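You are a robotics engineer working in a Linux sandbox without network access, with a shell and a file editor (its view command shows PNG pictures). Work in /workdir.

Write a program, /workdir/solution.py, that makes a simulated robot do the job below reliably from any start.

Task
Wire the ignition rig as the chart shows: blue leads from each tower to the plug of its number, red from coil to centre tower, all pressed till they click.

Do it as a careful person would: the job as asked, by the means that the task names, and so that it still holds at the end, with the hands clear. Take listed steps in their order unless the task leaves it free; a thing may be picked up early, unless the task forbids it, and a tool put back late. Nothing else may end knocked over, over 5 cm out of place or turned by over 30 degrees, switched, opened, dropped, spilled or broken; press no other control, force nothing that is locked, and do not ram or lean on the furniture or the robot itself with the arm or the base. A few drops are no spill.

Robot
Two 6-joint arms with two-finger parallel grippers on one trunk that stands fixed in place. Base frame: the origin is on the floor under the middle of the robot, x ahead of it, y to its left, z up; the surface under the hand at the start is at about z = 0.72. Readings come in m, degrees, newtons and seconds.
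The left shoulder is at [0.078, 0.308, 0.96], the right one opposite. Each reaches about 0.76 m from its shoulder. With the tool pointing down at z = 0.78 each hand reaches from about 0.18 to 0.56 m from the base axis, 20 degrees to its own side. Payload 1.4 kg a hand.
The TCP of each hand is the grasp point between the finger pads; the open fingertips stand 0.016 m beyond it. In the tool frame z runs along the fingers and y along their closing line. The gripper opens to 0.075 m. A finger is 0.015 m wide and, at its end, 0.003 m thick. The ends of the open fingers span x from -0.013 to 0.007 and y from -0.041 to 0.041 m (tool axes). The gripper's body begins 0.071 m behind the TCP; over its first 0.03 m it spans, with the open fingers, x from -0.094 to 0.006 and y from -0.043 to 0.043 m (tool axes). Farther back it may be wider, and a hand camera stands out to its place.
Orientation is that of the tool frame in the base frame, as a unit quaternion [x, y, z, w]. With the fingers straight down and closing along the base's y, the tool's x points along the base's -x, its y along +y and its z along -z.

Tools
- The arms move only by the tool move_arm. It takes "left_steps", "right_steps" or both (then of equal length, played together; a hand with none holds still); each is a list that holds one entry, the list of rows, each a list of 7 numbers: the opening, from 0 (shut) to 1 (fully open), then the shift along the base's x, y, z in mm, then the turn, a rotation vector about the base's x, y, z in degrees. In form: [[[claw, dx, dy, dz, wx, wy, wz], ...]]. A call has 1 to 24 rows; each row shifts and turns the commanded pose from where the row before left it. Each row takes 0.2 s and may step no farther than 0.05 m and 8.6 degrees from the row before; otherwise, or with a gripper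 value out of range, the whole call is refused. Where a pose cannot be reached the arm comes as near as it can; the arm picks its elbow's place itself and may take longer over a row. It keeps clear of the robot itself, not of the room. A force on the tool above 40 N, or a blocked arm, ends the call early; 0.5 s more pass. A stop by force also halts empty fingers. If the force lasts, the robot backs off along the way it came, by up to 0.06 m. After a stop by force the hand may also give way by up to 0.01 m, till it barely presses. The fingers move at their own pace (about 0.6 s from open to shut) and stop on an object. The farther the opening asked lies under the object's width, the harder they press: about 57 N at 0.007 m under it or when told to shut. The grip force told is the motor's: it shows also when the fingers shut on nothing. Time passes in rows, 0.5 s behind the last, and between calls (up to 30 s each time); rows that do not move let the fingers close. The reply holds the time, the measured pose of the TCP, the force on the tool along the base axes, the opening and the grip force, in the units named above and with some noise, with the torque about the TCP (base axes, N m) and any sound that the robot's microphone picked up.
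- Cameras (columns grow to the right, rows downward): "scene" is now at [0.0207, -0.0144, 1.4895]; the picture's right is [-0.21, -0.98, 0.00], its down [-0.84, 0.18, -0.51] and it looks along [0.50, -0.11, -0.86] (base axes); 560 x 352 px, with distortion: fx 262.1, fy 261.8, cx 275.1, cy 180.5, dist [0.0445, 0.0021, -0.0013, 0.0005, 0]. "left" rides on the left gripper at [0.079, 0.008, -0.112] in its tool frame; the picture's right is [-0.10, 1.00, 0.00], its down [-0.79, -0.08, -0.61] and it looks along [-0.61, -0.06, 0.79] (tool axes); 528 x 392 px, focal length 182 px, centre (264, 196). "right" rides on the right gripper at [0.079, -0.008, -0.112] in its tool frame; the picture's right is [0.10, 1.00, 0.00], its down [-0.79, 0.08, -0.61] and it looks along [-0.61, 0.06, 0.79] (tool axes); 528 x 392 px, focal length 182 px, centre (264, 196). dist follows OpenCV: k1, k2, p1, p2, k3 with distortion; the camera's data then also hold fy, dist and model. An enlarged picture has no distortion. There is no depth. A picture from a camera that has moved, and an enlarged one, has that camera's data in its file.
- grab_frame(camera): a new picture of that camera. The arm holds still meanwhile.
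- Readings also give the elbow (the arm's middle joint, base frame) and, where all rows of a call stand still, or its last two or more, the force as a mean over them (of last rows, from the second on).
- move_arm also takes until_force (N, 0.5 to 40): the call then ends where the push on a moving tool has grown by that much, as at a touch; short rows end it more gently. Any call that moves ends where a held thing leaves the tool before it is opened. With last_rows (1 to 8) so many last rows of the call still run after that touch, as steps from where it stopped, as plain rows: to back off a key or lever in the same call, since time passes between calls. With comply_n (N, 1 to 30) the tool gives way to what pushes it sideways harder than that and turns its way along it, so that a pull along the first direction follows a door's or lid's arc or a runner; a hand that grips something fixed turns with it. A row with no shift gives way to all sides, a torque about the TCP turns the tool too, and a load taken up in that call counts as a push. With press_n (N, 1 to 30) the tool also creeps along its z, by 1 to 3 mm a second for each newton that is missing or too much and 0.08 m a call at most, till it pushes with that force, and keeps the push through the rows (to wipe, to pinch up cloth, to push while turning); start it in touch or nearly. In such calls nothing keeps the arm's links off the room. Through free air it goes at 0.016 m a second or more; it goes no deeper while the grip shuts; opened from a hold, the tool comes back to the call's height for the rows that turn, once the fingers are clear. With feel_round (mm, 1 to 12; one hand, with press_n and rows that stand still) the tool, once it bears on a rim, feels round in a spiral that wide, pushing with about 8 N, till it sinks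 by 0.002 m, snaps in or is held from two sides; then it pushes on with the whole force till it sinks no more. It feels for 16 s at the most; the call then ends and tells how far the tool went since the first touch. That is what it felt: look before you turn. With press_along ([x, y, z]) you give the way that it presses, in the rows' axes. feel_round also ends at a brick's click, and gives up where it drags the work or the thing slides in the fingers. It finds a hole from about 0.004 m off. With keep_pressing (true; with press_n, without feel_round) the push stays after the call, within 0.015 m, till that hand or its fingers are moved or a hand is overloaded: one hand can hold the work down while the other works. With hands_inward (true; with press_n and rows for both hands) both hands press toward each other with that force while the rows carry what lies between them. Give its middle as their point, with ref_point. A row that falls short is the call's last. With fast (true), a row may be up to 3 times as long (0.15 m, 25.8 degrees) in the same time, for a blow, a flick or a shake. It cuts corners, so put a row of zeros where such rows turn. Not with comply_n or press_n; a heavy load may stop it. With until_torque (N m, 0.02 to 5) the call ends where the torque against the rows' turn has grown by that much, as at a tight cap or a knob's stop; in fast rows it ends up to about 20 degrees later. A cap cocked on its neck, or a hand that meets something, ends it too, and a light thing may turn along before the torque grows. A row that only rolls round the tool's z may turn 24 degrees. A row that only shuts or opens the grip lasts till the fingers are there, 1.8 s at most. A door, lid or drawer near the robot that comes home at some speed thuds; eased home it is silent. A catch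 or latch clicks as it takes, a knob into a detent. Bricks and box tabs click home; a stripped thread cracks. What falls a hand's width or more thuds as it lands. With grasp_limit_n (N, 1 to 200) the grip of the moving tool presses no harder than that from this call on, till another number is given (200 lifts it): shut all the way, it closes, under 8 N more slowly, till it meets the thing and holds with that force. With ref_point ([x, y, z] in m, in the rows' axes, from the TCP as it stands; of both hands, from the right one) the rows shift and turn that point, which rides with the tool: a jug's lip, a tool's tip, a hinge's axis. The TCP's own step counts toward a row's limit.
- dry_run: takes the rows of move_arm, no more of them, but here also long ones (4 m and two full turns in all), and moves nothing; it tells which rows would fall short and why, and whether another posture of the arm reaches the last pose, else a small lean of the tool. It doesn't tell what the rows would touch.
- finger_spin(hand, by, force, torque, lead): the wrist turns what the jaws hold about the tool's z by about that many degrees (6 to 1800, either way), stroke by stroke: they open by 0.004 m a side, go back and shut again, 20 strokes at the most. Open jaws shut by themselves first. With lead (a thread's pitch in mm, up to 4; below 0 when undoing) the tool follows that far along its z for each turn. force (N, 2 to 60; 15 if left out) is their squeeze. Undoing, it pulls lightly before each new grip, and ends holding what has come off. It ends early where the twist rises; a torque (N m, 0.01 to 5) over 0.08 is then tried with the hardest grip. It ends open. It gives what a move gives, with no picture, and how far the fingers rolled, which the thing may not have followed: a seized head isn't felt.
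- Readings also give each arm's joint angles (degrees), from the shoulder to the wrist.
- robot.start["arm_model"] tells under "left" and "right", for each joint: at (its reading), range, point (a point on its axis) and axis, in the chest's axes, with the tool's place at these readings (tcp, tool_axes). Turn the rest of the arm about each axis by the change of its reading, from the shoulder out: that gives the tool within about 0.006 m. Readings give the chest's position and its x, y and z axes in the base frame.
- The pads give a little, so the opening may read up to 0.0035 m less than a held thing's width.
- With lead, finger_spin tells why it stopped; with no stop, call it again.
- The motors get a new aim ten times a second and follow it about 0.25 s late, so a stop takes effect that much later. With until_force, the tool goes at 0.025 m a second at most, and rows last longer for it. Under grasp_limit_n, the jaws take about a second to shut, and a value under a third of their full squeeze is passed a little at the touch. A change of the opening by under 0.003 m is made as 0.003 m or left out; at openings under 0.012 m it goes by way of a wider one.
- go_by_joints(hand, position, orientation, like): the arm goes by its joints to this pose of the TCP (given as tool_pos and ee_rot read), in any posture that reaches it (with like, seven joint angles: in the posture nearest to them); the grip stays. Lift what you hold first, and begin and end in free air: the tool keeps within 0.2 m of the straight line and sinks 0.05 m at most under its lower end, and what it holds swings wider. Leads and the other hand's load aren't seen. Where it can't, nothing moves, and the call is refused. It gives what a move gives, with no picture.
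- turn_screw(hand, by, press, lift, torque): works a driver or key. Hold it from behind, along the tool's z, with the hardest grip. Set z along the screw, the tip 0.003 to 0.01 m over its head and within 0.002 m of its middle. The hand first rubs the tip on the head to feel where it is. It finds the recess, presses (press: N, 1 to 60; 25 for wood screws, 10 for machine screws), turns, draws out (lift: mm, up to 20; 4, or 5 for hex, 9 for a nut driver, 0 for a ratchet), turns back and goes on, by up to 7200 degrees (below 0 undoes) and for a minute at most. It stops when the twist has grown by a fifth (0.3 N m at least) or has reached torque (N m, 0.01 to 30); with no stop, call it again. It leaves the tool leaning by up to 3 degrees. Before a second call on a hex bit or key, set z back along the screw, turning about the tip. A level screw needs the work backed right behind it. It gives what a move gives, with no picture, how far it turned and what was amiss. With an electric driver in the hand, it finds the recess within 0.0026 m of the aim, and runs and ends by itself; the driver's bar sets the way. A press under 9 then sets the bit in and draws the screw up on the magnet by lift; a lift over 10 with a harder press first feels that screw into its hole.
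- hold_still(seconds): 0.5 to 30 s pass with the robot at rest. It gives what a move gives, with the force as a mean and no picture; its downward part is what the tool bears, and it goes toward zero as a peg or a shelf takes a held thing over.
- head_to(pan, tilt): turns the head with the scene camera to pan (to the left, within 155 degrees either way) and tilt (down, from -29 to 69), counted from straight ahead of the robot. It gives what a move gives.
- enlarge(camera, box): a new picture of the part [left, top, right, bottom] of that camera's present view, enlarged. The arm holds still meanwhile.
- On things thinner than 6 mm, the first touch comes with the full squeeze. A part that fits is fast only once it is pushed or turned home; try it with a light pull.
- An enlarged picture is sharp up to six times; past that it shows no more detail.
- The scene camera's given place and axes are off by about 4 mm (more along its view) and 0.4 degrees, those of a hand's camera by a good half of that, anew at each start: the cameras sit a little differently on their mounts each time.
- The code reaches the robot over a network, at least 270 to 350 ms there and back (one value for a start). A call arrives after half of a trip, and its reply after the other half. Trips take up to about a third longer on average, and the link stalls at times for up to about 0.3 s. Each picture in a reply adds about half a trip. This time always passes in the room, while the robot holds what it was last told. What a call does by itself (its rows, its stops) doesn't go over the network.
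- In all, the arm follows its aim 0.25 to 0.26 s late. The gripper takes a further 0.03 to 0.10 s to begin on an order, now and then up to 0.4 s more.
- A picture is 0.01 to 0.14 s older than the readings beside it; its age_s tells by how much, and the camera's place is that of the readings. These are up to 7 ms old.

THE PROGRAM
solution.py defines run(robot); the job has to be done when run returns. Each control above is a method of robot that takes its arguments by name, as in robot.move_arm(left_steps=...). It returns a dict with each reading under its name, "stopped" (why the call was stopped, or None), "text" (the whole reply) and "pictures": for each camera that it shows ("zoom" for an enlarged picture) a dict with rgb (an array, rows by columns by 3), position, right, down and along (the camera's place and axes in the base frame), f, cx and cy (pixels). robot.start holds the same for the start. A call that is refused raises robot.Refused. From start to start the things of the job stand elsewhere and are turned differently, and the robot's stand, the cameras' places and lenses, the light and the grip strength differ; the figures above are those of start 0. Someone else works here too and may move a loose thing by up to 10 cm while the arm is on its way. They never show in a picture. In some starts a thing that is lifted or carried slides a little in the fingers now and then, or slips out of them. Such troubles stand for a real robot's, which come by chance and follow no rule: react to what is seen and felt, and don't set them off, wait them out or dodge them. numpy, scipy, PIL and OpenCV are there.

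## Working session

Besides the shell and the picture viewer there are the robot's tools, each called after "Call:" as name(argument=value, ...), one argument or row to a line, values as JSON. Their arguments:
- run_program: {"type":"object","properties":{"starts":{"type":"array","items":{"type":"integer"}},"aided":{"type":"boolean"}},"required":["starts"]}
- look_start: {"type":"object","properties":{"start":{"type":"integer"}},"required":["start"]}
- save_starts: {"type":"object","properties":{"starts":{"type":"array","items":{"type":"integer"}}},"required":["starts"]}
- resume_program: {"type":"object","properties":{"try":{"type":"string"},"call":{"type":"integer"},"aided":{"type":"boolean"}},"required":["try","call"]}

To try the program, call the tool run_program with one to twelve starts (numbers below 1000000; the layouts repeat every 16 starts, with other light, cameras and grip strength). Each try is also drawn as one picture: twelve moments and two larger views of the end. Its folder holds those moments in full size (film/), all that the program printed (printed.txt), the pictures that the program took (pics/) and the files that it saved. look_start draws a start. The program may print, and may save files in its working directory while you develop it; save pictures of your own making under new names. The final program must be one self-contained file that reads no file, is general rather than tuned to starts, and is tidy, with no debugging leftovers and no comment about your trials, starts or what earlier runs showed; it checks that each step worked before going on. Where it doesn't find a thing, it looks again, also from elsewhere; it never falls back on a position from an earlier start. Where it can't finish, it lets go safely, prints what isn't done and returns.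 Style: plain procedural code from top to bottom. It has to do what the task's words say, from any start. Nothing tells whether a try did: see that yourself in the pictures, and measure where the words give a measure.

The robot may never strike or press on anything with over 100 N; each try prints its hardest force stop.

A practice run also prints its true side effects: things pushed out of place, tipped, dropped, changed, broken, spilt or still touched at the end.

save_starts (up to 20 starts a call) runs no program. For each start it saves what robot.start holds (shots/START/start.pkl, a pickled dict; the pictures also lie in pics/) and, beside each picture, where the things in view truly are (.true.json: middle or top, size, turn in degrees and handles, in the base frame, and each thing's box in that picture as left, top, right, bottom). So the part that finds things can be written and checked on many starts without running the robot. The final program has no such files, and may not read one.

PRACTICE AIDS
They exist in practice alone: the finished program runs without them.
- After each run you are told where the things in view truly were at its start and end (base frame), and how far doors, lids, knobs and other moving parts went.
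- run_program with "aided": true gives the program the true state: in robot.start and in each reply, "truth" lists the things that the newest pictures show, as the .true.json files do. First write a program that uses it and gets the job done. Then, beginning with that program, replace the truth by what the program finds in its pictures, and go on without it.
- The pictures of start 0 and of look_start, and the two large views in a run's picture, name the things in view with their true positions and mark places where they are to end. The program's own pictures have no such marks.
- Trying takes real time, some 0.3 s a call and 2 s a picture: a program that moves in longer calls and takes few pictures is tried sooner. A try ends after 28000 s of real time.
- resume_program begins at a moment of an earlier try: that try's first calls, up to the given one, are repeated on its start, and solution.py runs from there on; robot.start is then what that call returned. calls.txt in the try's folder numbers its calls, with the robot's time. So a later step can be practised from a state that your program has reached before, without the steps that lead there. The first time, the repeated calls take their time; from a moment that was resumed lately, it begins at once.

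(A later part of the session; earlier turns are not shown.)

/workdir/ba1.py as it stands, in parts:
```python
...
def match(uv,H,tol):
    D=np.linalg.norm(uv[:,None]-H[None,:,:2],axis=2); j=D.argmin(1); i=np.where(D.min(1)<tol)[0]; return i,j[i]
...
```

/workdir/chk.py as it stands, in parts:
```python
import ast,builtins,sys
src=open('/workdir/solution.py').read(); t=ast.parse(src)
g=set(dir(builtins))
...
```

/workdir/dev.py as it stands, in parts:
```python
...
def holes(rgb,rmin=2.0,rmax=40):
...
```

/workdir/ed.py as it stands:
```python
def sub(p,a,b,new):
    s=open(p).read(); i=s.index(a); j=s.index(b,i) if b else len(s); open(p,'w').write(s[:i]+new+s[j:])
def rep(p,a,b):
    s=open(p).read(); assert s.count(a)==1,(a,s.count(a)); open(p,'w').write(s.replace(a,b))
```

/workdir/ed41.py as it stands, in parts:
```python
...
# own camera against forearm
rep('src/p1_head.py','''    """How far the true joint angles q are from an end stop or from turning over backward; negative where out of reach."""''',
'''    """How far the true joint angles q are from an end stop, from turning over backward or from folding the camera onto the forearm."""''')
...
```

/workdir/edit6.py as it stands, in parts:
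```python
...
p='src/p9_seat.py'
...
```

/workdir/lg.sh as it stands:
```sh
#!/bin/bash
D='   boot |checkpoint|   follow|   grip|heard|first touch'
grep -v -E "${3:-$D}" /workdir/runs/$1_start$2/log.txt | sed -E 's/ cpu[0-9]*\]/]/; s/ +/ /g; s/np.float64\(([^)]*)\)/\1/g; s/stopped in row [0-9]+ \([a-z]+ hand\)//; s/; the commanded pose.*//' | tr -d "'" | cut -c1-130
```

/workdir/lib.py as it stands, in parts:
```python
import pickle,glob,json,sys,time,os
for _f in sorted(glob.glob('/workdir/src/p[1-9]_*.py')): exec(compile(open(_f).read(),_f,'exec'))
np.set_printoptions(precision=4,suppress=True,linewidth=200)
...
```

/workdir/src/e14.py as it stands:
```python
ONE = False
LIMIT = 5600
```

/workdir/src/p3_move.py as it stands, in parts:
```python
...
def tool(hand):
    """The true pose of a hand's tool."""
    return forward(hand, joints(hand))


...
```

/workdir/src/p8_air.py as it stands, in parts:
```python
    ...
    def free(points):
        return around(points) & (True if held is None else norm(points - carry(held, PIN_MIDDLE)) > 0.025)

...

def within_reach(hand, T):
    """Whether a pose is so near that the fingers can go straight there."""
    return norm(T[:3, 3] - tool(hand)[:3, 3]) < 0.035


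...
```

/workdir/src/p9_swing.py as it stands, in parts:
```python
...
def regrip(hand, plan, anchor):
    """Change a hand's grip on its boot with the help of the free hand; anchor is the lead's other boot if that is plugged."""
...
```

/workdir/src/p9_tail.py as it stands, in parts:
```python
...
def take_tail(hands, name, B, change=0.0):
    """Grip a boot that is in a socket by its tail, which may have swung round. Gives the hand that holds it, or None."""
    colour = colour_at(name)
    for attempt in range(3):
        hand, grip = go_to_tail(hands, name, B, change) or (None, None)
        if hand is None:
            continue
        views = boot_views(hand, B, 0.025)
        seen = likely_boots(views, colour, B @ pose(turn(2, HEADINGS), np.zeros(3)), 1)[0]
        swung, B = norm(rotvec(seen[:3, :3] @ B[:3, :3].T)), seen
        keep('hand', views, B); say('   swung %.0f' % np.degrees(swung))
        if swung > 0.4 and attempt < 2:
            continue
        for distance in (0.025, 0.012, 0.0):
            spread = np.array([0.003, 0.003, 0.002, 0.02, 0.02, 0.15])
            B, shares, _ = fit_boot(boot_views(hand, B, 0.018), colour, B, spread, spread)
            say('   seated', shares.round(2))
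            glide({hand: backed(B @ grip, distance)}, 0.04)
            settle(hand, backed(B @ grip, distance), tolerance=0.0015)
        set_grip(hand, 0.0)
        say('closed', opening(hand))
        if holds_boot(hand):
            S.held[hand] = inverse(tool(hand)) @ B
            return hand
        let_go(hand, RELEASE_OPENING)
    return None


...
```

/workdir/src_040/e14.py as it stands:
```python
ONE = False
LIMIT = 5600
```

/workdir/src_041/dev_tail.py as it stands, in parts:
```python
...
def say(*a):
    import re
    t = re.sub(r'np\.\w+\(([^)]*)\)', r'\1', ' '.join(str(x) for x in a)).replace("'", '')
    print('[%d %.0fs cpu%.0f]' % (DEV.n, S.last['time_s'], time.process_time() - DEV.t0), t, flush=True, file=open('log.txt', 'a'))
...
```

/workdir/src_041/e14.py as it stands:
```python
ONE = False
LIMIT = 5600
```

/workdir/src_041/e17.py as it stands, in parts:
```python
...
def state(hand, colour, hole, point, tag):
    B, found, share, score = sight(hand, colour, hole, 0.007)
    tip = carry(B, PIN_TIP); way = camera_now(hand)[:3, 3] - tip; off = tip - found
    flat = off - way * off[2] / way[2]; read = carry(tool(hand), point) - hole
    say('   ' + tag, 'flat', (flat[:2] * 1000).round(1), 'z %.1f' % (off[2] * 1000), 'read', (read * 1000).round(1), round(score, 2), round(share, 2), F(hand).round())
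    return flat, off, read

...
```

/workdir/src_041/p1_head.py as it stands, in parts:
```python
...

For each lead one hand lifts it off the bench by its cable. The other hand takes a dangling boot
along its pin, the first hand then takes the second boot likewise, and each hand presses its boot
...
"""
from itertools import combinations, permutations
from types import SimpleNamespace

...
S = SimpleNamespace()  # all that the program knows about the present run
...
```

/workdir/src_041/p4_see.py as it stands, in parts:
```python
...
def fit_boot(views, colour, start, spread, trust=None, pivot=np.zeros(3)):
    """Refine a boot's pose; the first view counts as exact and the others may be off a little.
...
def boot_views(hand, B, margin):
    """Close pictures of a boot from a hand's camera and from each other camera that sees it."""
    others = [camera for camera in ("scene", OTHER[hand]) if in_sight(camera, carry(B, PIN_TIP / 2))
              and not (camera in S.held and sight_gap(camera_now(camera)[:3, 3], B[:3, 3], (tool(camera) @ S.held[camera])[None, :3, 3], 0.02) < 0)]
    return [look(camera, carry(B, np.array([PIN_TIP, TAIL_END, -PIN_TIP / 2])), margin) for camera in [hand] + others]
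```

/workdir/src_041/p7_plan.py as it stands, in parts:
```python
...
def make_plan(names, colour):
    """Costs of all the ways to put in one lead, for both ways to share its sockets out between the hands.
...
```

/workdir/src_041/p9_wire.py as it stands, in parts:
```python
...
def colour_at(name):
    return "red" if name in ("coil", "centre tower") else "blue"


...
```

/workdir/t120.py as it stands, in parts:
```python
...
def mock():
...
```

```bash
cd /workdir && sed -i 's/within_reach(hand/close_by(hand/' src/p8_air.py src/p9_swing.py && grep -n "close_by\|within_reach" src/p*.py | cut -c1-140
cat >> chk.py <<'E'
import collections
print('duplicates',[n for n,c in collections.Counter(n.name for n in t.body if isinstance(n,ast.FunctionDef)).items() if c>1])
glob={n.name for n in t.body if isinstance(n,ast.FunctionDef)}
for f in [n for n in t.body if isinstance(n,ast.FunctionDef)]:
    loc={m.id for m in ast.walk(f) if isinstance(m,ast.Name) and isinstance(m.ctx,ast.Store)}|{m.arg for m in ast.walk(f) if isinstance(m,ast.arg)}
    calls={m.func.id for m in ast.walk(f) if isinstance(m,ast.Call) and isinstance(m.func,ast.Name)}
    if loc&glob&calls: print('shadowed and called',loc&glob&calls,'in',f.name)
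    args={a.arg for a in f.args.args}-{m.id for m in ast.walk(f) if isinstance(m,ast.Name)}
    if args: print('unused args',args,'in',f.name)
E
cat > final.py <<'E'
import glob,re,ast
src=''.join(open(f).read() for f in sorted(glob.glob('/workdir/src/p[1-9]_*.py')))
out=[l for l in src.split('\n') if not re.match(r'\s*(say|keep|checkpoint)\(',l)]
src='\n'.join(out)
src=re.sub(r'\n+(# -{20,} )',r'\n\n\n\1',src).rstrip('\n')+'\n'
ast.parse(src)
assert not re.search(r'\b(say|keep|checkpoint|F)\(',src), re.findall(r'.*\b(?:say|keep|checkpoint|F)\(.*',src)
open('/workdir/solution.py','w').write(src)
import collections
L=[len(l) for l in src.split('\n')]
print(len(L),'lines; >120:',sum(l>120 for l in L),'>130:',sum(l>130 for l in L),'>140:',sum(l>140 for l in L),max(L))
E
python3 final.py; python3 chk.py; grep -nE '^\s*(say|keep|checkpoint)\(.*;' src/p*.py | cut -c1-200
```

```text
src/p6_pick.py:85:def within_reach(points, colour):
src/p6_pick.py:142:            doubtful = within_reach(line, colour)
src/p6_pick.py:178:    doubtful = np.any([within_reach(at_height(view, pixels, z), colour) for z in np.arange(0.73, 0.9, 0.02)], 0)
src/p8_air.py:330:def close_by(hand, T):
src/p8_air.py:339:    if found is not None and close_by(hand, found @ grip):
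src/p9_swing.py:102:    if not holds_pin(helper) or not close_by(hand, B @ grip):
3039 lines; >120: 122 >130: 49 >140: 11 148
unused local shares in take_tail
unused globals ['_', 'run']
S unset set() S unread set()
duplicates []
src/p8_air.py:268:        keep('hand', views, found); d = inverse(B) @ found
src/p8_air.py:294:    keep('hand', views, found); d = inverse(tool(hand) @ S.held[hand]) @ found
src/p8_air.py:399:    keep('way', view, pixels, near); say('in the way', round(length, 3))
src/p9_tail.py:39:        keep('hand', views, B); say('   swung %.0f' % np.degrees(swung))
```

```bash
cd /workdir && cat > ed46.py <<'E'
from ed import *
sub('src/p1_head.py','For each lead one hand lifts','"""\nfrom itertools','''The robot first finds the rig and calibrates its arms and cameras on the rig's holes. Then, lead by lead:
  1. One hand pinches a loose cable and lifts the lead till it hangs free.
  2. The other hand takes a dangling boot by its tail, and the first hand takes the second boot likewise.
     A grip that is too awkward for the socket is changed in the air.
  3. Each hand steers its boot's pin into its socket by sight and presses till the click is heard.
  4. The rig is looked over: boots that came out are put in again, and cables are moved off the free sockets.
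Lengths are in metres and angles in radians unless said otherwise.
''')
rep('src/p9_tail.py','''            B, shares, _ = fit_boot(boot_views(hand, B, 0.018), colour, B, spread, spread)
            say('   seated', shares.round(2))
''','''            B = fit_boot(boot_views(hand, B, 0.018), colour, B, spread, spread)[0]
''')
E
python3 ed46.py; head -14 src/p1_head.py; cat t120.py t123.py
```

```text
"""Wire the ignition rig: six blue leads from tower to plug, the red one from coil to centre tower.

The robot first finds the rig and calibrates its arms and cameras on the rig's holes. Then, lead by lead:
  1. One hand pinches a loose cable and lifts the lead till it hangs free.
  2. The other hand takes a dangling boot by its tail, and the first hand takes the second boot likewise.
     A grip that is too awkward for the socket is changed in the air.
  3. Each hand steers its boot's pin into its socket by sight and presses till the click is heard.
  4. The rig is looked over: boots that came out are put in again, and cables are moved off the free sockets.
Lengths are in metres and angles in radians unless said otherwise.
"""
from itertools import combinations, permutations
from types import SimpleNamespace

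import cv2
# offline smoke test with a mock robot: drag_aside on rig keeps
from lib import *
import lib
os.environ['SAY']='1'
def mock():
    def call(name,**a):
        last=dict(S.last); last['stopped']=None
        for h in SIDE:
            if h+'_steps' in a:
                T=read_pose(h).copy()
                for r in a[h+'_steps'][0]:
                    T=pose(rotation(np.radians(r[4:]))@T[:3,:3],T[:3,3]+np.array(r[1:4])/1000)
                    last[h+'_opening']=max(r[0]*FULL_OPENING,0.0046)
                last[h+'_tool_pos']=T[:3,3]; last[h+'_ee_rot']=Rotation.from_matrix(T[:3,:3]).as_quat()
        take_readings(last); return last
    lib.call=call
    for k,v in dict(plans={},unclicked=[],seen_before=np.zeros((0,3))).items():
        if not hasattr(S,k): setattr(S,k,v)
if __name__=='__main__':
  ims=[];lab=[]
  for a in sys.argv[1:]:
    r,s,n=a.split(':')
    f=min(glob.glob(f'runs/{r}_start{s}/keep_*_rig.pkl'),key=lambda f:abs(int(f.split('keep_')[1][:4])-int(n)))
    views,lines=kept(f); mock()
    lib.survey=lambda *a: views; lib.look=lambda *a: views[0]
    t=time.time(); views,lines,covered=inspect(); print(a,covered,round(time.time()-t,1))
    got={}
    lib.keep=lambda tag,*th: got.__setitem__(tag,th)
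    for name in covered[:1]:
        t=time.time(); print(' ->',drag_aside(views,name),round(time.time()-t,1))
        if 'drag' in got:
            _,found,T=got['drag']
            for v in views[:3]:
                im=draw_lines(v,[l for c,l in found]); 
                for p in (project(v,carry(T,FINGERTIPS)) if T is not None else []): cv2.circle(im,tuple(p.astype(int)),2,(0,255,0),-1)
                c=project(v,socket_place(name)).astype(int); im=cv2.getRectSubPix(im,(200,200),(float(c[0]),float(c[1])))
                ims.append((255*(cv2.resize(im,(330,330),interpolation=cv2.INTER_CUBIC)/255.)**0.7).astype(np.uint8)); lab.append(a+name)
  sheet(ims,3,labels=lab)
from t120 import *
import traceback
os.environ['SAY']='1'
for a in sys.argv[1:]:
    r,s,n=a.split(':')
    near=lambda tag:min(glob.glob(f'runs/{r}_start{s}/keep_*_{tag}.pkl'),key=lambda f:abs(int(f.split('keep_')[1][:4])-int(n)))
    pv=[v for v in kept(near('pick'))[0] if v.camera=='scene'][0]
    views=kept(near('pick'))[0]; mock(); S.scene=pv; S.hand_view=make_view('left',dict(json.load(open('start0/pics/000_left.json')),rgb=cv2.imread('start0/pics/000_left.png')))
    lib.survey=lambda *a: views; lib.look=lambda *a: pv if a[0]=='scene' else views[0]
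    print('==',a,list(S.plugged))
    t=time.time()
    try:
        job=next_job(); print(job,round(time.time()-t,1))
        h=cable_holder(); print(h, raise_lead(h), round(time.time()-t,1))
        print(len(views_of_lead(h,tool(h)[:3,3]-0.08*UP)),round(time.time()-t,1))
        print(lies_in_the_way(job[0],np.zeros((0,3))+tool(h)[:3,3]))
        make_plan(*job)
        lay_down(h); print(round(time.time()-t,1))
    except Exception: traceback.print_exc()
```

```bash
cd /workdir && cat > t142.py <<'E'
from t120 import *
import traceback
os.environ['SAY']='1'
lib.follow_boot=lambda hand,colour,B,doubt: B
lib.measure_grip=lambda *a: True
lib.clings=lambda h: False
n=0
for s in (84,88,90):
    for f in sorted(glob.glob(f'runs/040_start{s}/ck_*.pkl')):
        more=state(f[5:-4])
        if len(S.held)==1 and tool(list(S.held)[0])[2,3]>1.15:
            h=list(S.held)[0]; mock(); mode=n%3; n+=1
            plan=make_plan(more['names'],colour_at(more['names'][0]))
            st={'n':0}
            def op(hand):
                if S.claw[hand]>0: return S.claw[hand]
                if hand==h: return 0.01 if mode!=1 or h in S.held else 0.0
                return 0.006 if mode!=2 or h in S.held else 0.0
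            lib.opening=op
            print('==',s,mode); regrip(h,plan,None); print(list(S.held))
            break
E
python3 t142.py 2>&1 | cut -c1-150; ./mk.sh src/p[1-9]_*.py src/dev_tail.py src/e14.py; python3 chk.py
```

```text
== 84 0
regrip right False cost 1.5 [-50. -21.   7.] [-50.  20.] [-0.1 -0.6 -0.8]
   way 83 0.001
closed 0.006
   turned 0.006 [ 0. -1.  0.] [-1. -7.  0.]
   again True [-1.4 -7.3  0. ]
closed 0.01
regripped [-49. -19.   9.] 0.01
['right']
== 88 1
regrip left False cost 1.5 [-25. -20.   6.] [30. 20.] [-0.5 -0.6 -0.6]
closed 0.006
   turned 0.006 [3. 0. 4.] [-2.  7.  3.]
   again True [-1.7  6.8  3.2]
closed 0.0
   again True [-1.2 -1.8  0.8]
closed 0.0
   again True [-1.2 -1.8  0.8]
closed 0.0
closed 0.0
lay down right [0.06 0.25 0.79] 217.0 219.0 0.039 1500
come away right
[]
== 90 2
regrip right False cost 1.4 [ 19. -19.  -3.] [20. 20.] [-0.4  0.4 -0.8]
closed 0.006
   turned 0.0 [-0. -0.  2.] [-1. -7.  3.]
come away right
[]
unused local last in call
unused globals ['_', 'os', 'restore', 'savelog', 'sys']
S unset set() S unread set()
duplicates ['call', 'run']
unused args {'default'} in guarded
```

```bash
cd /workdir && cp -r src src_042
```

```text
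(no output)
```

Call:
run_program(
  starts=[96,97,98,99,100,101,102,103,104,105,106,107],
)

```text
start 96: the program ran to its end; ended at 3962 s after 2111 calls; force stops 1, the hardest at 40 N; side effects: none; picture: runs/042_start96/film.png
truly, at the start (base frame, m): blue ignition lead middle [0.459, 0.083, 0.751]; black boot middle [0.393, 0.079, 0.731], turned -73.0 degrees; black boot middle [0.549, 0.088, 0.727], turned -96.0 degrees; blue ignition lead middle [0.484, 0.154, 0.73]; black boot middle [0.384, 0.166, 0.728], turned 104.0 degrees; black boot middle [0.573, 0.143, 0.728], turned 17.0 degrees; blue ignition lead middle [0.533, 0.12, 0.747]; black boot middle [0.404, 0.13, 0.738], turned -51.0 degrees; black boot middle [0.674, 0.146, 0.73], turned 87.0 degrees; blue ignition lead middle [0.564, -0.359, 0.736]; black boot middle [0.403, -0.362, 0.728], turned -56.0 degrees; black boot middle [0.687, -0.31, 0.728], turned 87.0 degrees; blue ignition lead middle [0.527, -0.369, 0.736]; black boot middle [0.468, -0.448, 0.729], turned -61.0 degrees; black boot middle [0.587, -0.297, 0.729], turned 138.0 degrees; blue ignition lead middle [0.534, -0.38, 0.732]
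truly, at the end (base frame, m): blue ignition lead middle [0.459, -0.127, 0.836]; black boot middle [0.496, -0.017, 0.793], turned 135.0 degrees; black boot middle [0.431, -0.177, 0.83], turned -113.0 degrees; blue ignition lead middle [0.445, -0.084, 0.775]; black boot middle [0.356, -0.014, 0.792], turned -113.0 degrees; black boot middle [0.468, -0.109, 0.828], turned -76.0 degrees; blue ignition lead middle [0.414, -0.171, 0.831]; black boot middle [0.431, -0.086, 0.828], turned -55.0 degrees; black boot middle [0.356, -0.253, 0.793], turned -102.0 degrees; blue ignition lead middle [0.463, -0.247, 0.831]; black boot middle [0.502, -0.259, 0.793], turned -161.0 degrees; black boot middle [0.456, -0.158, 0.828], turned 136.0 degrees; blue ignition lead middle [0.378, -0.256, 0.799]; black boot middle [0.383, -0.157, 0.828], turned 127.0 degrees; black boot middle [0.426, -0.259, 0.792], turned -177.0 degrees; blue ignition lead middle [0.391, -0.004, 0.795]
plugged 14 time 3961 calls 2111

start 97: the program ran to its end; ended at 4559 s after 2293 calls; force stops 1, the hardest at 40 N; side effects: none; picture: runs/042_start97/film.png
truly, at the start (base frame, m): blue ignition lead middle [0.426, 0.066, 0.738]; black boot middle [0.273, 0.055, 0.746], turned -90.0 degrees; black boot middle [0.579, 0.055, 0.746], turned 90.0 degrees; blue ignition lead middle [0.515, 0.145, 0.74]; black boot middle [0.364, 0.112, 0.728], turned -160.0 degrees; black boot middle [0.633, 0.112, 0.728], turned 65.0 degrees; blue ignition lead middle [0.483, 0.061, 0.731]; black boot middle [0.387, 0.044, 0.729], turned -121.0 degrees; black boot middle [0.53, 0.014, 0.73], turned 45.0 degrees; blue ignition lead middle [0.496, -0.284, 0.725]; black boot middle [0.353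, -0.352, 0.728], turned 9.0 degrees; black boot middle [0.601, -0.253, 0.728], turned -84.0 degrees; blue ignition lead middle [0.427, -0.456, 0.734]; black boot middle [0.309, -0.43, 0.728], turned -61.0 degrees; black boot middle [0.503, -0.376, 0.727], turned -62.0 degrees; blue ignition lead middle [0.395, -0.35, 0.729]
truly, at the end (base frame, m): blue ignition lead middle [0.401, -0.071, 0.807]; black boot middle [0.336, -0.104, 0.828], turned 17.0 degrees; black boot middle [0.382, -0.014, 0.793], turned -112.0 degrees; blue ignition lead middle [0.397, -0.19, 0.806]; black boot middle [0.307, -0.251, 0.792], turned -77.0 degrees; black boot middle [0.379, -0.095, 0.83], turned -143.0 degrees; blue ignition lead middle [0.314, -0.091, 0.81]; black boot middle [0.408, -0.105, 0.828], turned 35.0 degrees; black boot middle [0.294, -0.016, 0.792], turned 125.0 degrees; blue ignition lead middle [0.472, -0.217, 0.816]; black boot middle [0.418, -0.15, 0.83], turned -67.0 degrees; black boot middle [0.456, -0.251, 0.793], turned -82.0 degrees; blue ignition lead middle [0.334, -0.255, 0.794]; black boot middle [0.337, -0.16, 0.828], turned 171.0 degrees; black boot middle [0.379, -0.258, 0.792], turned -148.0 degrees; blue ignition lead middle [0.444, -0.107, 0.83]
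plugged 14 time 4559 calls 2293

start 98: the program ran to its end; ended at 4379 s after 2307 calls; force stops 3, the hardest at 41 N; side effects: none; picture: runs/042_start98/film.png
truly, at the start (base frame, m): blue ignition lead middle [0.44, 0.124, 0.744]; black boot middle [0.4, 0.114, 0.728], turned -177.0 degrees; black boot middle [0.554, 0.135, 0.728], turned -127.0 degrees; blue ignition lead middle [0.586, 0.158, 0.744]; black boot middle [0.423, 0.156, 0.74], turned -79.0 degrees; black boot middle [0.714, 0.188, 0.729], turned 78.0 degrees; blue ignition lead middle [0.505, 0.244, 0.726]; black boot middle [0.399, 0.197, 0.728], turned 132.0 degrees; black boot middle [0.65, 0.249, 0.728], turned -87.0 degrees; blue ignition lead middle [0.497, -0.323, 0.74]; black boot middle [0.402, -0.3, 0.728], turned 23.0 degrees; black boot middle [0.553, -0.288, 0.727], turned -62.0 degrees; blue ignition lead middle [0.399, -0.328, 0.74]; black boot middle [0.342, -0.38, 0.728], turned 135.0 degrees; black boot middle [0.536, -0.32, 0.728], turned 149.0 degrees; blue ignition lead middle [0.391, -0.339, 0.727]
truly, at the end (base frame, m): blue ignition lead middle [0.505, -0.149, 0.806]; black boot middle [0.505, -0.197, 0.792], turned -47.0 degrees; black boot middle [0.466, -0.099, 0.828], turned -51.0 degrees; blue ignition lead middle [0.336, -0.183, 0.808]; black boot middle [0.383, -0.107, 0.828], turned 122.0 degrees; black boot middle [0.419, -0.199, 0.793], turned 67.0 degrees; blue ignition lead middle [0.374, 0.007, 0.805]; black boot middle [0.389, -0.054, 0.828], turned -8.0 degrees; black boot middle [0.421, 0.033, 0.793], turned 140.0 degrees; blue ignition lead middle [0.505, -0.066, 0.812]; black boot middle [0.432, -0.125,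 0.828], turned -101.0 degrees; black boot middle [0.507, 0.039, 0.792], turned -85.0 degrees; blue ignition lead middle [0.386, -0.046, 0.812]; black boot middle [0.462, -0.054, 0.828], turned -7.0 degrees; black boot middle [0.347, 0.032, 0.793], turned 160.0 degrees; blue ignition lead middle [0.403, -0.12, 0.821]
plugged 14 time 4379 calls 2307

start 99: the program ran to its end; ended at 4335 s after 2199 calls; force stops 1, the hardest at 42 N; side effects: none; picture: runs/042_start99/film.png
truly, at the start (base frame, m): blue ignition lead middle [0.494, 0.113, 0.735]; black boot middle [0.358, 0.077, 0.728], turned -146.0 degrees; black boot middle [0.63, 0.076, 0.74], turned 24.0 degrees; blue ignition lead middle [0.407, 0.159, 0.735]; black boot middle [0.32, 0.146, 0.728], turned 58.0 degrees; black boot middle [0.507, 0.142, 0.728], turned 76.0 degrees; blue ignition lead middle [0.624, 0.065, 0.733]; black boot middle [0.586, -0.01, 0.727], turned 163.0 degrees; black boot middle [0.687, 0.193, 0.728], turned -89.0 degrees; blue ignition lead middle [0.452, -0.287, 0.727]; black boot middle [0.374, -0.286, 0.74], turned 90.0 degrees; black boot middle [0.546, -0.244, 0.729], turned -26.0 degrees; blue ignition lead middle [0.375, -0.345, 0.742]; black boot middle [0.312, -0.446, 0.729], turned 169.0 degrees; black boot middle [0.5, -0.321, 0.728], turned 164.0 degrees; blue ignition lead middle [0.302, -0.437, 0.733]
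truly, at the end (base frame, m): blue ignition lead middle [0.291, -0.199, 0.807]; black boot middle [0.332, -0.154, 0.828], turned 102.0 degrees; black boot middle [0.372, -0.246, 0.792], turned 28.0 degrees; blue ignition lead middle [0.352, -0.08, 0.832]; black boot middle [0.413, -0.104, 0.828], turned -16.0 degrees; black boot middle [0.305, -0.016, 0.793], turned -126.0 degrees; blue ignition lead middle [0.281, -0.033, 0.804]; black boot middle [0.368, -0.014, 0.792], turned 107.0 degrees; black boot middle [0.334, -0.107, 0.828], turned 49.0 degrees; blue ignition lead middle [0.444, -0.101, 0.814]; black boot middle [0.457, -0.014, 0.792], turned -108.0 degrees; black boot middle [0.38, -0.178, 0.828], turned -127.0 degrees; blue ignition lead middle [0.406, -0.187, 0.832]; black boot middle [0.381, -0.087, 0.829], turned -66.0 degrees; black boot middle [0.306, -0.253, 0.794], turned -104.0 degrees; blue ignition lead middle [0.488, -0.182, 0.861]
plugged 14 time 4335 calls 2199

start 100: the program ran to its end; ended at 5499 s after 2794 calls; force stops 8, the hardest at 45 N; side effects: none; picture: runs/042_start100/film.png
truly, at the start (base frame, m): blue ignition lead middle [0.286, 0.362, 0.736]; black boot middle [0.238, 0.328, 0.728], turned 99.0 degrees; black boot middle [0.324, 0.452, 0.728], turned -143.0 degrees; blue ignition lead middle [0.456, 0.395, 0.752]; black boot middle [0.347, 0.394, 0.728], turned 42.0 degrees; black boot middle [0.442, 0.382, 0.732], turned 32.0 degrees; blue ignition lead middle [0.256, 0.479, 0.727]; black boot middle [0.19, 0.334, 0.73], turned -44.0 degrees; black boot middle [0.316, 0.621, 0.735], turned -23.0 degrees; blue ignition lead middle [0.613, 0.167, 0.725]; black boot middle [0.53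, 0.028, 0.729], turned 121.0 degrees; black boot middle [0.65, 0.277, 0.728], turned -23.0 degrees; blue ignition lead middle [0.581, 0.093, 0.726]; black boot middle [0.551, -0.015, 0.728], turned -168.0 degrees; black boot middle [0.617, 0.225, 0.729], turned -120.0 degrees; blue ignition lead middle [0.675, 0.017, 0.718]
truly, at the end (base frame, m): blue ignition lead middle [0.445, 0.18, 0.819]; black boot middle [0.388, 0.162, 0.828], turned -133.0 degrees; black boot middle [0.475, 0.128, 0.793], turned 30.0 degrees; blue ignition lead middle [0.522, 0.2, 0.803]; black boot middle [0.44, 0.213, 0.83], turned -133.0 degrees; black boot middle [0.532, 0.183, 0.8], turned -1.0 degrees; blue ignition lead middle [0.312, 0.22, 0.814]; black boot middle [0.398, 0.25, 0.828], turned 69.0 degrees; black boot middle [0.258, 0.233, 0.793], turned -158.0 degrees; blue ignition lead middle [0.453, 0.263, 0.819]; black boot middle [0.43, 0.177, 0.83], turned -93.0 degrees; black boot middle [0.369, 0.344, 0.793], turned -97.0 degrees; blue ignition lead middle [0.369, 0.158, 0.822]; black boot middle [0.359, 0.24, 0.828], turned 59.0 degrees; black boot middle [0.43, 0.074, 0.792], turned -39.0 degrees; blue ignition lead middle [0.312, 0.197, 0.814]
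plugged 14 time 5498 calls 2794

start 101: the program ran to its end; ended at 3005 s after 1474 calls; force stops 0; side effects: none; picture: runs/042_start101/film.png
truly, at the start (base frame, m): blue ignition lead middle [0.487, 0.116, 0.731]; black boot middle [0.4, 0.11, 0.731], turned -59.0 degrees; black boot middle [0.563, 0.138, 0.727], turned -66.0 degrees; blue ignition lead middle [0.442, 0.215, 0.738]; black boot middle [0.399, 0.155, 0.728], turned 167.0 degrees; black boot middle [0.55, 0.188, 0.728], turned 103.0 degrees; blue ignition lead middle [0.552, 0.24, 0.724]; black boot middle [0.384, 0.237, 0.728], turned -38.0 degrees; black boot middle [0.686, 0.276, 0.727], turned -101.0 degrees; blue ignition lead middle [0.601, -0.274, 0.725]; black boot middle [0.592, -0.146, 0.728], turned -18.0 degrees; black boot middle [0.612, -0.396, 0.728], turned 173.0 degrees; blue ignition lead middle [0.485, -0.301, 0.731]; black boot middle [0.389, -0.262, 0.73], turned 136.0 degrees; black boot middle [0.632, -0.307, 0.746], turned 92.0 degrees; blue ignition lead middle [0.454, -0.296, 0.731]
truly, at the end (base frame, m): blue ignition lead middle [0.362, -0.107, 0.812]; black boot middle [0.384, -0.108, 0.828], turned 139.0 degrees; black boot middle [0.421, -0.196, 0.792], turned 31.0 degrees; blue ignition lead middle [0.361, 0.007, 0.804]; black boot middle [0.384, -0.056, 0.828], turned 43.0 degrees; black boot middle [0.421, 0.032, 0.792], turned 147.0 degrees; blue ignition lead middle [0.449, -0.124, 0.844]; black boot middle [0.432, -0.039, 0.828], turned -83.0 degrees; black boot middle [0.356, -0.202, 0.793], turned -91.0 degrees; blue ignition lead middle [0.457, -0.047, 0.827]; black boot middle [0.431, -0.126, 0.828], turned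 -108.0 degrees; black boot middle [0.497, 0.032, 0.792], turned 151.0 degrees; blue ignition lead middle [0.405, -0.02, 0.832]; black boot middle [0.468, -0.059, 0.828], turned -72.0 degrees; black boot middle [0.356, 0.035, 0.794], turned -119.0 degrees; blue ignition lead middle [0.544, -0.183, 0.799]
plugged 14 time 3005 calls 1474

start 102: the program ran to its end; ended at 4940 s after 2601 calls; force stops 4, the hardest at 65 N; side effects: none; picture: runs/042_start102/film.png
truly, at the start (base frame, m): blue ignition lead middle [0.558, 0.054, 0.73]; black boot middle [0.455, 0.026, 0.728], turned 131.0 degrees; black boot middle [0.602, 0.051, 0.728], turned 89.0 degrees; blue ignition lead middle [0.64, 0.103, 0.739]; black boot middle [0.486, 0.076, 0.732], turned -65.0 degrees; black boot middle [0.758, 0.175, 0.73], turned 123.0 degrees; blue ignition lead middle [0.585, 0.104, 0.735]; black boot middle [0.451, 0.101, 0.728], turned 90.0 degrees; black boot middle [0.728, 0.09, 0.729], turned 14.0 degrees; blue ignition lead middle [0.539, -0.439, 0.742]; black boot middle [0.484, -0.443, 0.727], turned -142.0 degrees; black boot middle [0.604, -0.384, 0.727], turned -38.0 degrees; blue ignition lead middle [0.626, -0.376, 0.739]; black boot middle [0.466, -0.393, 0.728], turned -28.0 degrees; black boot middle [0.734, -0.384, 0.728], turned 56.0 degrees; blue ignition lead middle [0.649, -0.441, 0.732]
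truly, at the end (base frame, m): blue ignition lead middle [0.469, -0.112, 0.803]; black boot middle [0.518, -0.162, 0.828], turned -98.0 degrees; black boot middle [0.407, -0.063, 0.792], turned -99.0 degrees; blue ignition lead middle [0.395, -0.114, 0.781]; black boot middle [0.47, -0.068, 0.792], turned 141.0 degrees; black boot middle [0.434, -0.156, 0.829], turned 42.0 degrees; blue ignition lead middle [0.481, -0.297, 0.819]; black boot middle [0.435, -0.209, 0.828], turned 154.0 degrees; black boot middle [0.48, -0.306, 0.793], turned -128.0 degrees; blue ignition lead middle [0.473, -0.205, 0.834]; black boot middle [0.481, -0.137, 0.828], turned -70.0 degrees; black boot middle [0.406, -0.301, 0.794], turned -83.0 degrees; blue ignition lead middle [0.581, -0.268, 0.805]; black boot middle [0.518, -0.205, 0.829], turned -109.0 degrees; black boot middle [0.556, -0.299, 0.792], turned -60.0 degrees; blue ignition lead middle [0.56, -0.158, 0.845]
plugged 14 time 4939 calls 2601

start 103: the program ran to its end; ended at 4528 s after 2441 calls; force stops 4, the hardest at 41 N; side effects: none; picture: runs/042_start103/film.png
truly, at the start (base frame, m): blue ignition lead middle [0.576, 0.05, 0.737]; black boot middle [0.46, 0.062, 0.728], turned 83.0 degrees; black boot middle [0.615, 0.093, 0.727], turned -31.0 degrees; blue ignition lead middle [0.625, 0.091, 0.736]; black boot middle [0.462, 0.102, 0.728], turned -63.0 degrees; black boot middle [0.736, 0.104, 0.73], turned 161.0 degrees; blue ignition lead middle [0.614, 0.15, 0.744]; black boot middle [0.453, 0.158, 0.74], turned -82.0 degrees; black boot middle [0.724, 0.173, 0.73], turned 100.0 degrees; blue ignition lead middle [0.56, -0.311, 0.725]; black boot middle [0.441, -0.352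, 0.728], turned 100.0 degrees; black boot middle [0.702, -0.269, 0.728], turned -129.0 degrees; blue ignition lead middle [0.441, -0.382, 0.748]; black boot middle [0.293, -0.322, 0.72], turned 121.0 degrees; black boot middle [0.549, -0.442, 0.737], turned 114.0 degrees; blue ignition lead middle [0.616, -0.386, 0.736]
truly, at the end (base frame, m): blue ignition lead middle [0.454, -0.202, 0.84]; black boot middle [0.433, -0.157, 0.828], turned 120.0 degrees; black boot middle [0.47, -0.247, 0.792], turned 42.0 degrees; blue ignition lead middle [0.467, -0.002, 0.831]; black boot middle [0.512, -0.104, 0.828], turned -3.0 degrees; black boot middle [0.405, -0.007, 0.792], turned -47.0 degrees; blue ignition lead middle [0.452, -0.084, 0.815]; black boot middle [0.471, -0.018, 0.792], turned 146.0 degrees; black boot middle [0.433, -0.107, 0.828], turned 58.0 degrees; blue ignition lead middle [0.536, -0.066, 0.825]; black boot middle [0.481, -0.176, 0.829], turned -100.0 degrees; black boot middle [0.553, -0.006, 0.794], turned -26.0 degrees; blue ignition lead middle [0.582, -0.229, 0.795]; black boot middle [0.518, -0.155, 0.828], turned -102.0 degrees; black boot middle [0.556, -0.253, 0.792], turned -100.0 degrees; blue ignition lead middle [0.464, -0.17, 0.866]
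plugged 14 time 4527 calls 2441

start 104: the program ran to its end; ended at 5605 s after 2657 calls; force stops 1, the hardest at 40 N; side effects: none; picture: runs/042_start104/film.png
truly, at the start (base frame, m): blue ignition lead middle [0.477, 0.15, 0.736]; black boot middle [0.399, 0.115, 0.728], turned 168.0 degrees; black boot middle [0.557, 0.152, 0.728], turned 57.0 degrees; blue ignition lead middle [0.573, 0.189, 0.736]; black boot middle [0.413, 0.162, 0.728], turned 11.0 degrees; black boot middle [0.686, 0.164, 0.728], turned -145.0 degrees; blue ignition lead middle [0.535, 0.196, 0.738]; black boot middle [0.396, 0.157, 0.736], turned 4.0 degrees; black boot middle [0.663, 0.24, 0.73], turned 116.0 degrees; blue ignition lead middle [0.541, -0.295, 0.75]; black boot middle [0.454, -0.351, 0.728], turned -16.0 degrees; black boot middle [0.556, -0.273, 0.727], turned 12.0 degrees; blue ignition lead middle [0.554, -0.308, 0.736]; black boot middle [0.439, -0.302, 0.731], turned 114.0 degrees; black boot middle [0.695, -0.321, 0.735], turned 38.0 degrees; blue ignition lead middle [0.495, -0.38, 0.723]
truly, at the end (base frame, m): blue ignition lead middle [0.466, -0.165, 0.802]; black boot middle [0.499, -0.209, 0.792], turned 166.0 degrees; black boot middle [0.468, -0.104, 0.828], turned -94.0 degrees; blue ignition lead middle [0.371, -0.015, 0.788]; black boot middle [0.383, -0.057, 0.828], turned 57.0 degrees; black boot middle [0.421, 0.032, 0.792], turned 142.0 degrees; blue ignition lead middle [0.446, -0.057, 0.821]; black boot middle [0.468, -0.059, 0.828], turned -72.0 degrees; black boot middle [0.356, 0.036, 0.793], turned -109.0 degrees; blue ignition lead middle [0.37, -0.223, 0.792]; black boot middle [0.326, -0.156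, 0.742], turned 174.0 degrees; black boot middle [0.425, -0.209, 0.794], turned 176.0 degrees; blue ignition lead middle [0.44, -0.164, 0.8]; black boot middle [0.459, -0.151, 0.754], turned 13.0 degrees; black boot middle [0.389, -0.11, 0.828], turned -176.0 degrees; blue ignition lead middle [0.384, -0.083, 0.843]
plugged 12 time 5605 calls 2657

start 105: the program ran to its end; ended at 4930 s after 2406 calls; force stops 22, the hardest at 58 N; side effects: none; picture: runs/042_start105/film.png
truly, at the start (base frame, m): blue ignition lead middle [0.554, 0.066, 0.746]; black boot middle [0.548, 0.212, 0.736], turned -166.0 degrees; black boot middle [0.587, 0.04, 0.733], turned -79.0 degrees; blue ignition lead middle [0.574, 0.177, 0.733]; black boot middle [0.414, 0.201, 0.727], turned -69.0 degrees; black boot middle [0.689, 0.203, 0.728], turned 109.0 degrees; blue ignition lead middle [0.488, 0.25, 0.727]; black boot middle [0.383, 0.286, 0.728], turned 121.0 degrees; black boot middle [0.561, 0.276, 0.728], turned 44.0 degrees; blue ignition lead middle [0.509, -0.249, 0.754]; black boot middle [0.398, -0.249, 0.728], turned 51.0 degrees; black boot middle [0.553, -0.234, 0.728], turned -123.0 degrees; blue ignition lead middle [0.469, -0.254, 0.735]; black boot middle [0.388, -0.293, 0.728], turned 133.0 degrees; black boot middle [0.595, -0.194, 0.728], turned 153.0 degrees; blue ignition lead middle [0.591, -0.265, 0.736]
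truly, at the end (base frame, m): blue ignition lead middle [0.501, -0.152, 0.813]; black boot middle [0.468, -0.055, 0.828], turned -111.0 degrees; black boot middle [0.506, -0.155, 0.792], turned -120.0 degrees; blue ignition lead middle [0.35, -0.102, 0.822]; black boot middle [0.384, -0.058, 0.828], turned 134.0 degrees; black boot middle [0.421, -0.146, 0.792], turned 34.0 degrees; blue ignition lead middle [0.436, 0.021, 0.837]; black boot middle [0.383, -0.015, 0.828], turned 123.0 degrees; black boot middle [0.431, 0.091, 0.792], turned -66.0 degrees; blue ignition lead middle [0.457, 0.052, 0.822]; black boot middle [0.356, 0.092, 0.792], turned -59.0 degrees; black boot middle [0.466, -0.006, 0.828], turned -45.0 degrees; blue ignition lead middle [0.517, 0.0, 0.83]; black boot middle [0.504, 0.082, 0.792], turned -146.0 degrees; black boot middle [0.432, -0.074, 0.828], turned -93.0 degrees; blue ignition lead middle [0.395, -0.054, 0.838]
plugged 14 time 4929 calls 2406

start 106: the program ran to its end; ended at 5604 s after 3228 calls; force stops 7, the hardest at 48 N; side effects: blue lead a is still touched; picture: runs/042_start106/film.png
truly, at the start (base frame, m): blue ignition lead middle [0.32, -0.003, 0.752]; black boot middle [0.249, -0.127, 0.735], turned -156.0 degrees; black boot middle [0.381, 0.104, 0.728], turned -37.0 degrees; blue ignition lead middle [0.505, 0.118, 0.738]; black boot middle [0.358, 0.11, 0.728], turned -155.0 degrees; black boot middle [0.629, 0.096, 0.728], turned -149.0 degrees; blue ignition lead middle [0.457, -0.029, 0.754]; black boot middle [0.37, 0.051, 0.735], turned -142.0 degrees; black boot middle [0.566, -0.105, 0.728], turned -133.0 degrees; blue ignition lead middle [0.535, -0.311, 0.741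]; black boot middle [0.493, -0.417, 0.728], turned 149.0 degrees; black boot middle [0.586, -0.18, 0.729], turned 103.0 degrees; blue ignition lead middle [0.492, -0.342, 0.743]; black boot middle [0.373, -0.406, 0.736], turned -104.0 degrees; black boot middle [0.606, -0.252, 0.728], turned -106.0 degrees; blue ignition lead middle [0.499, -0.355, 0.743]
truly, at the end (base frame, m): blue ignition lead middle [0.368, -0.235, 0.79]; black boot middle [0.375, -0.259, 0.792], turned 178.0 degrees; black boot middle [0.333, -0.157, 0.828], turned 130.0 degrees; blue ignition lead middle [0.416, -0.063, 0.798]; black boot middle [0.307, -0.014, 0.793], turned -107.0 degrees; black boot middle [0.418, -0.113, 0.828], turned -102.0 degrees; blue ignition lead middle [0.406, -0.06, 0.802]; black boot middle [0.338, -0.104, 0.831], turned 4.0 degrees; black boot middle [0.381, -0.008, 0.792], turned -59.0 degrees; blue ignition lead middle [0.337, -0.202, 0.819]; black boot middle [0.302, -0.258, 0.792], turned -162.0 degrees; black boot middle [0.375, -0.097, 0.829], turned 174.0 degrees; blue ignition lead middle [0.424, -0.22, 0.815]; black boot middle [0.457, -0.254, 0.792], turned -103.0 degrees; black boot middle [0.409, -0.159, 0.828], turned 155.0 degrees; blue ignition lead middle [0.408, -0.111, 0.85]
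plugged 13 time 5603 calls 3228

start 107: the program ran to its end; ended at 3163 s after 1729 calls; force stops 0; side effects: none; picture: runs/042_start107/film.png
truly, at the start (base frame, m): blue ignition lead middle [0.692, -0.141, 0.726]; black boot middle [0.672, -0.261, 0.733], turned 16.0 degrees; black boot middle [0.615, -0.067, 0.729], turned -163.0 degrees; blue ignition lead middle [0.467, 0.172, 0.733]; black boot middle [0.375, 0.209, 0.729], turned -105.0 degrees; black boot middle [0.559, 0.173, 0.728], turned -99.0 degrees; blue ignition lead middle [0.589, 0.181, 0.743]; black boot middle [0.427, 0.164, 0.74], turned -75.0 degrees; black boot middle [0.711, 0.223, 0.729], turned 86.0 degrees; blue ignition lead middle [0.439, -0.334, 0.747]; black boot middle [0.43, -0.34, 0.727], turned -177.0 degrees; black boot middle [0.546, -0.292, 0.728], turned -117.0 degrees; blue ignition lead middle [0.305, -0.222, 0.755]; black boot middle [0.287, -0.236, 0.728], turned 67.0 degrees; black boot middle [0.393, -0.249, 0.738], turned 126.0 degrees; blue ignition lead middle [0.55, -0.382, 0.725]
truly, at the end (base frame, m): blue ignition lead middle [0.524, -0.054, 0.837]; black boot middle [0.431, -0.126, 0.828], turned -110.0 degrees; black boot middle [0.507, 0.037, 0.792], turned -96.0 degrees; blue ignition lead middle [0.433, -0.035, 0.819]; black boot middle [0.356, 0.036, 0.793], turned -112.0 degrees; black boot middle [0.468, -0.058, 0.828], turned -64.0 degrees; blue ignition lead middle [0.355, -0.032, 0.781]; black boot middle [0.42, 0.033, 0.792], turned 134.0 degrees; black boot middle [0.384, -0.056, 0.828], turned 45.0 degrees; blue ignition lead middle [0.461, -0.123, 0.83]; black boot middle [0.431, -0.039, 0.828],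 turned -79.0 degrees; black boot middle [0.356, -0.203, 0.793], turned -95.0 degrees; blue ignition lead middle [0.54, -0.115, 0.846]; black boot middle [0.468, -0.099, 0.828], turned -62.0 degrees; black boot middle [0.506, -0.199, 0.793], turned -65.0 degrees; blue ignition lead middle [0.418, -0.141, 0.818]
plugged 14 time 3162 calls 1729
```

```bash
cd /workdir && df -h . | tail -1 && cat lg3.sh && grep -c CRASH runs/042_start*/log.txt; cat runs/042_start*/printed.txt | head -30; ./lg3.sh 042 100 | cut -c1-170 | tail -150
```

```text
/dev/vda        252G   45G   37G  56% /
#!/bin/bash
r=$1; shift
for s in "$@"; do echo -n "== $s:"; ./lg.sh $r $s | grep -E 'take cost|\] seat|ENTER|eased|regrip|take (None|tang|lost|no)|closed|JOB|\] pick|lay down|STOP|retrace|EMPTY|pop|lost|CRASH|leant|thud|caught|gone|\] press|TIME' | sed -E 's/^\[([0-9]+) ([0-9]+)s\] (JOB|pick|seat [lr]|STOP|take tang|take no|regrip|CRASH|lost)/ @\1 \3/; s/^\[([0-9]+) ([0-9]+)s\]//; s/left/L/g; s/right/R/g; s/take cost /t/; s/ *eased (.).*/e\1/; s/seat failed (.)[a-z]* (.).*/FAIL\1\2/; s/\{the (.)[a-z]* ([a-z ]*) leant on something, up to ([0-9]+).*/lean\1\3/; s/: the force on the tool changed.*/ touch/; s/ False \[[^]]*\]//; s/ True \[[^]]*\]/g/; s/False/F/g; s/True/T/g; s/ *eased (.).*/e\1/; s/\.0([,}])/\1/g; s/\. / /g; s/take None/OK/; s/closed 0.0(09|10|11).*//; s/ENTER /E/; s/JOB \(\(?(tower|coil) ?(.).*/JOB\2/; s/pick \[[^]]*\]/pick/; s/: the force on the tool passed its limit at//; s/ \(the read.*//; s/, blue//; s/lay down.*/lay/; s/press [a-z]+ [0-9a-z]* ?([0-9.]+)$/p\1/; s/ cost / /; s/\{L: ([-0-9]+), R: ([-0-9]+)\}/\1,\2/; s/\[ ?([-0-9]+) [^]]*\.\]$/l\1/; s/seated \[.*/u/; s/tower /T/; s/plug /P/; s/seat ([LR]) /\1/' | tr -d '\n'; echo; done
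runs/042_start100/log.txt:0
runs/042_start101/log.txt:0
runs/042_start102/log.txt:0
runs/042_start103/log.txt:0
runs/042_start104/log.txt:0
runs/042_start105/log.txt:0
runs/042_start106/log.txt:0
runs/042_start107/log.txt:0
runs/042_start96/log.txt:0
runs/042_start97/log.txt:0
runs/042_start98/log.txt:0
runs/042_start99/log.txt:0
plugged 14 time 5498 calls 2794
plugged 14 time 3005 calls 1474
plugged 14 time 4939 calls 2601
plugged 14 time 4527 calls 2441
plugged 12 time 5605 calls 2657
plugged 14 time 4929 calls 2406
plugged 13 time 5603 calls 3228
plugged 14 time 3162 calls 1729
plugged 14 time 3961 calls 2111
plugged 14 time 4559 calls 2293
plugged 14 time 4379 calls 2307
plugged 14 time 4335 calls 2199
== 100: @59 pick L blue -2.3 [0.2 0.07 0.8 ] @68 JOB1 t0.1  OK t4.1g t0.4  OK @151 RT1 60,10 2.0 l-50 ETeF p2.3 @189 LP1 60,10 1.2 l8 ETeF p0.4 @226 STOP  42 N p0.2 p0.2 
```

```bash
cd /workdir && for s in 96 101 104 106 100; do stat -c '%y %n' runs/042_start$s/keep_00*pick.pkl runs/042_start$s/log.txt runs/042_start$s/film.png | cut -c12-19,36-; done; ./lg3.sh 042 100 | fold -w 200
```

```text
01:29:10 runs/042_start96/keep_0061_pick.pkl
01:29:30 runs/042_start96/keep_0072_pick.pkl
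01:30:20 runs/042_start96/keep_0094_pick.pkl
03:19:31 runs/042_start96/log.txt
00:00:00 runs/042_start96/film.png
01:28:38 runs/042_start101/keep_0054_pick.pkl
02:56:13 runs/042_start101/log.txt
00:00:00 runs/042_start101/film.png
01:28:35 runs/042_start104/keep_0060_pick.pkl
03:40:42 runs/042_start104/log.txt
00:00:00 runs/042_start104/film.png
01:28:32 runs/042_start106/keep_0064_pick.pkl
04:46:52 runs/042_start106/log.txt
00:00:00 runs/042_start106/film.png
01:28:52 runs/042_start100/keep_0059_pick.pkl
04:23:12 runs/042_start100/log.txt
00:00:00 runs/042_start100/film.png
== 100: @59 pick L blue -2.3 [0.2 0.07 0.8 ] @68 JOB1 t0.1  OK t4.1g t0.4  OK @151 RT1 60,10 2.0 l-50 ETeF p2.3 @189 LP1 60,10 1.2 l8 ETeF p0.4 @226 STOP  42 N p0.2 p0.2 @288 pick L blue -1.4 [0.08 0.
19 0.76] @298 JOB2 t5.9 t5.8 t2.3  OK t12.5g t12.2 tinf t7.4 tinf t7.0  OK @443 RP2 -10,100 6.7 l35 ETeT @463 regrip L T 1.1 [-116 -6 11.] [-30 20.] [-0.5 -0.6 -0.6] closed 0.0154 closed 0.0061  @505 
regripped [-72 -13 17.] 0.0093 @507 LT2 -20,100 4.2 l-72 ETeF p0.8 caught 0.0087 @572 pick L blue 4.0 [ 0.12 -0.31 0.74] @581 JOB5 t3.1  OK tinf t3.2  OK @655 RT5 -80,-180 5.0 l81 EF FAILTF @671 LP5 1
30,140 9.2 l-50 EF FAILTF @731 LT5 -120,170 12.6 l-45 ETeF p1.6 @777 regrip R T 1.3 [ 90 -13 -11.] [40 10.] [-0.5 0.6 -0.6] closed 0.0061  @813 regripped [ 36 -19 -11.] 0.011 @815 RP5 -120,160 6.3 l36
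 ETeF p2.6 @862 STOP  touch @900 pick L blue 6.3 [0.04 0.28 0.74] @908 JOB6 t1.4  OK t1.3  OK @971 RP6 110,170 3.1 l30 EF FAILTF @1034 RT6 -110,110 7.7 l44 ETeF p2.6 @1066 LP6 -110,110 6.8 l37 @1067 r
egrip L T 1.2 [43 14 5.] [10 20.] [-0.7 -0.3 -0.6] closed 0.0 closed 0.0 closed 0.0058  @1112 regripped [ 19 -32 -8.] 0.0104 @1114 LP6 -80,110 3.5 l19 ETeF p0.4 @1148 STOP  45 N p0.2 @1203 pick L red 
3.8 [ 0.07 -0.15 0.83] @1214 JOB, @1215 STOP  touch retrace 91 95 retrace 5 95 take lost @1264 pick L red 7.5 [ 0.08 -0.15 0.83] @1275 JOB, @1277 STOP  40 N retrace 42 346 tinf @1282 STOP  42 N retrac
e 85 454 tinf @1287 STOP : the arm was blocked retrace 189 288 @1288 STOP  40 N tinf @1292 STOP  40 N retrace 123 504 tinf @1297 STOP  40 N retrace 164 561 tinf @1302 STOP  40 N retrace 96 497 tinf t0
.7  OK t5.0g t3.4  OK @1393 Rcentre T-20,-10 2.8 l-50 ETeF p2.2 @1426 Lcoil -20,-10 2.0 l-50 ETeF p.6 @1482 pick L blue 2.8 [-0 -0.21 0.76] @1493 pick missed @1505 pick R blue 2.6 [-0.03 -0.24 0.73] @
1518 pick missed @1530 pick L blue 1.6 [ 0.02 -0.22 0.73] @1539 JOB3 t2.2  OK t4.7 t5.5 t4.3  OK @1618 LT3 50,50 4.8 l79 EF FAILTF @1642 RP3 -10,60 6.5 l18 ETeT @1658 regrip L T 1.3 [81 13 8.] [30 10.
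] [-0.7 -0.3 -0.6] closed 0.0055 closed 0.0 closed 0.0 @1702 regripped [89 12 11.] 0.0099 @1702 regrip L T 0.6 [89 12 11.] [20 20.] [-0.7 -0.3 -0.6] closed 0.0 closed 0.0 closed 0.0157 @1739 regripped
 [87 16 15.] 0.0099 @1739 regrip L T 0.9 [87 16 15.] [20 20.] [-0.8 -0.4 -0.4] closed 0.0052 closed 0.0061  @1780 regripped [ 18 -23 -3.] 0.0101 @1781 LT3 60,60 2.2 l18 EF FAILTF @1799 LT3 70,60 7.4 l
17 EF FAILTF  t8.7g t7.2g t11.3g tinf t9.3g t12.6 tinf t8.9  OK @1975 RP3 -10,40 6.5 l-7 ETeT @1992 regrip L T 0.6 [-25 -12 3.] [10 20.] [-0.8 0 -0.6] closed 0.0 closed 0.0 closed 0.0 @2027 regripped 
[-26 -6 1.] 0.0107 @2027 regrip L T 0.5 [-26 -6 1.] [10 20.] [-0.5 0.2 -0.8] closed 0.0061  @2060 regripped [ 9 -19 -1.] 0.0104 @2061 LT3 60,40 3.1 l9 EF FAILTF @2077 LT3 60,40 8.1 l6 EF FAILTF @2093 
regrip L T 0.4 [ 4 -19 -2.] [10 30.] [-0.1 0.6 -0.8] closed 0.0061  @2125 regripped [ 11 -27 -0.] 0.0104 @2126 LT3 -10,40 4.0 l11 ETeF p0.2 @2190 pick L blue 0.1 [ 0.08 -0.19 0.73] @2198 JOB4 t2.8  OK
 tinf t6.6 t5.0  OK @2271 RT4 -20,-40 5.1 l-35 EF FAILTF @2338 regrip L F 3.3 [-98 -6 8.] [-10 20.] [-0.9 0 -0.4] closed 0.0061  @2374 regripped [ 0 -21 2.] 0.0096 t1.3  OK @2405 RT4 -20,-30 3.9 l-35 
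ETeF p2.0 p1.7 p1.5  FAILTF @2565 RT4 -10,0 7.1 l-41 ETeF p1.8 @2617 LP4 -10,0 0.2 l0 ETeF p0.1 EMPTY P3 @2659 JOB3  t0.9  OK @2724 LT3 -10,150 4.3 l7 @2728 RT3 50,150 4.4 l45 ETeT @2746 LP3 50,150 2.
4 l2 ETeF p0.1
```

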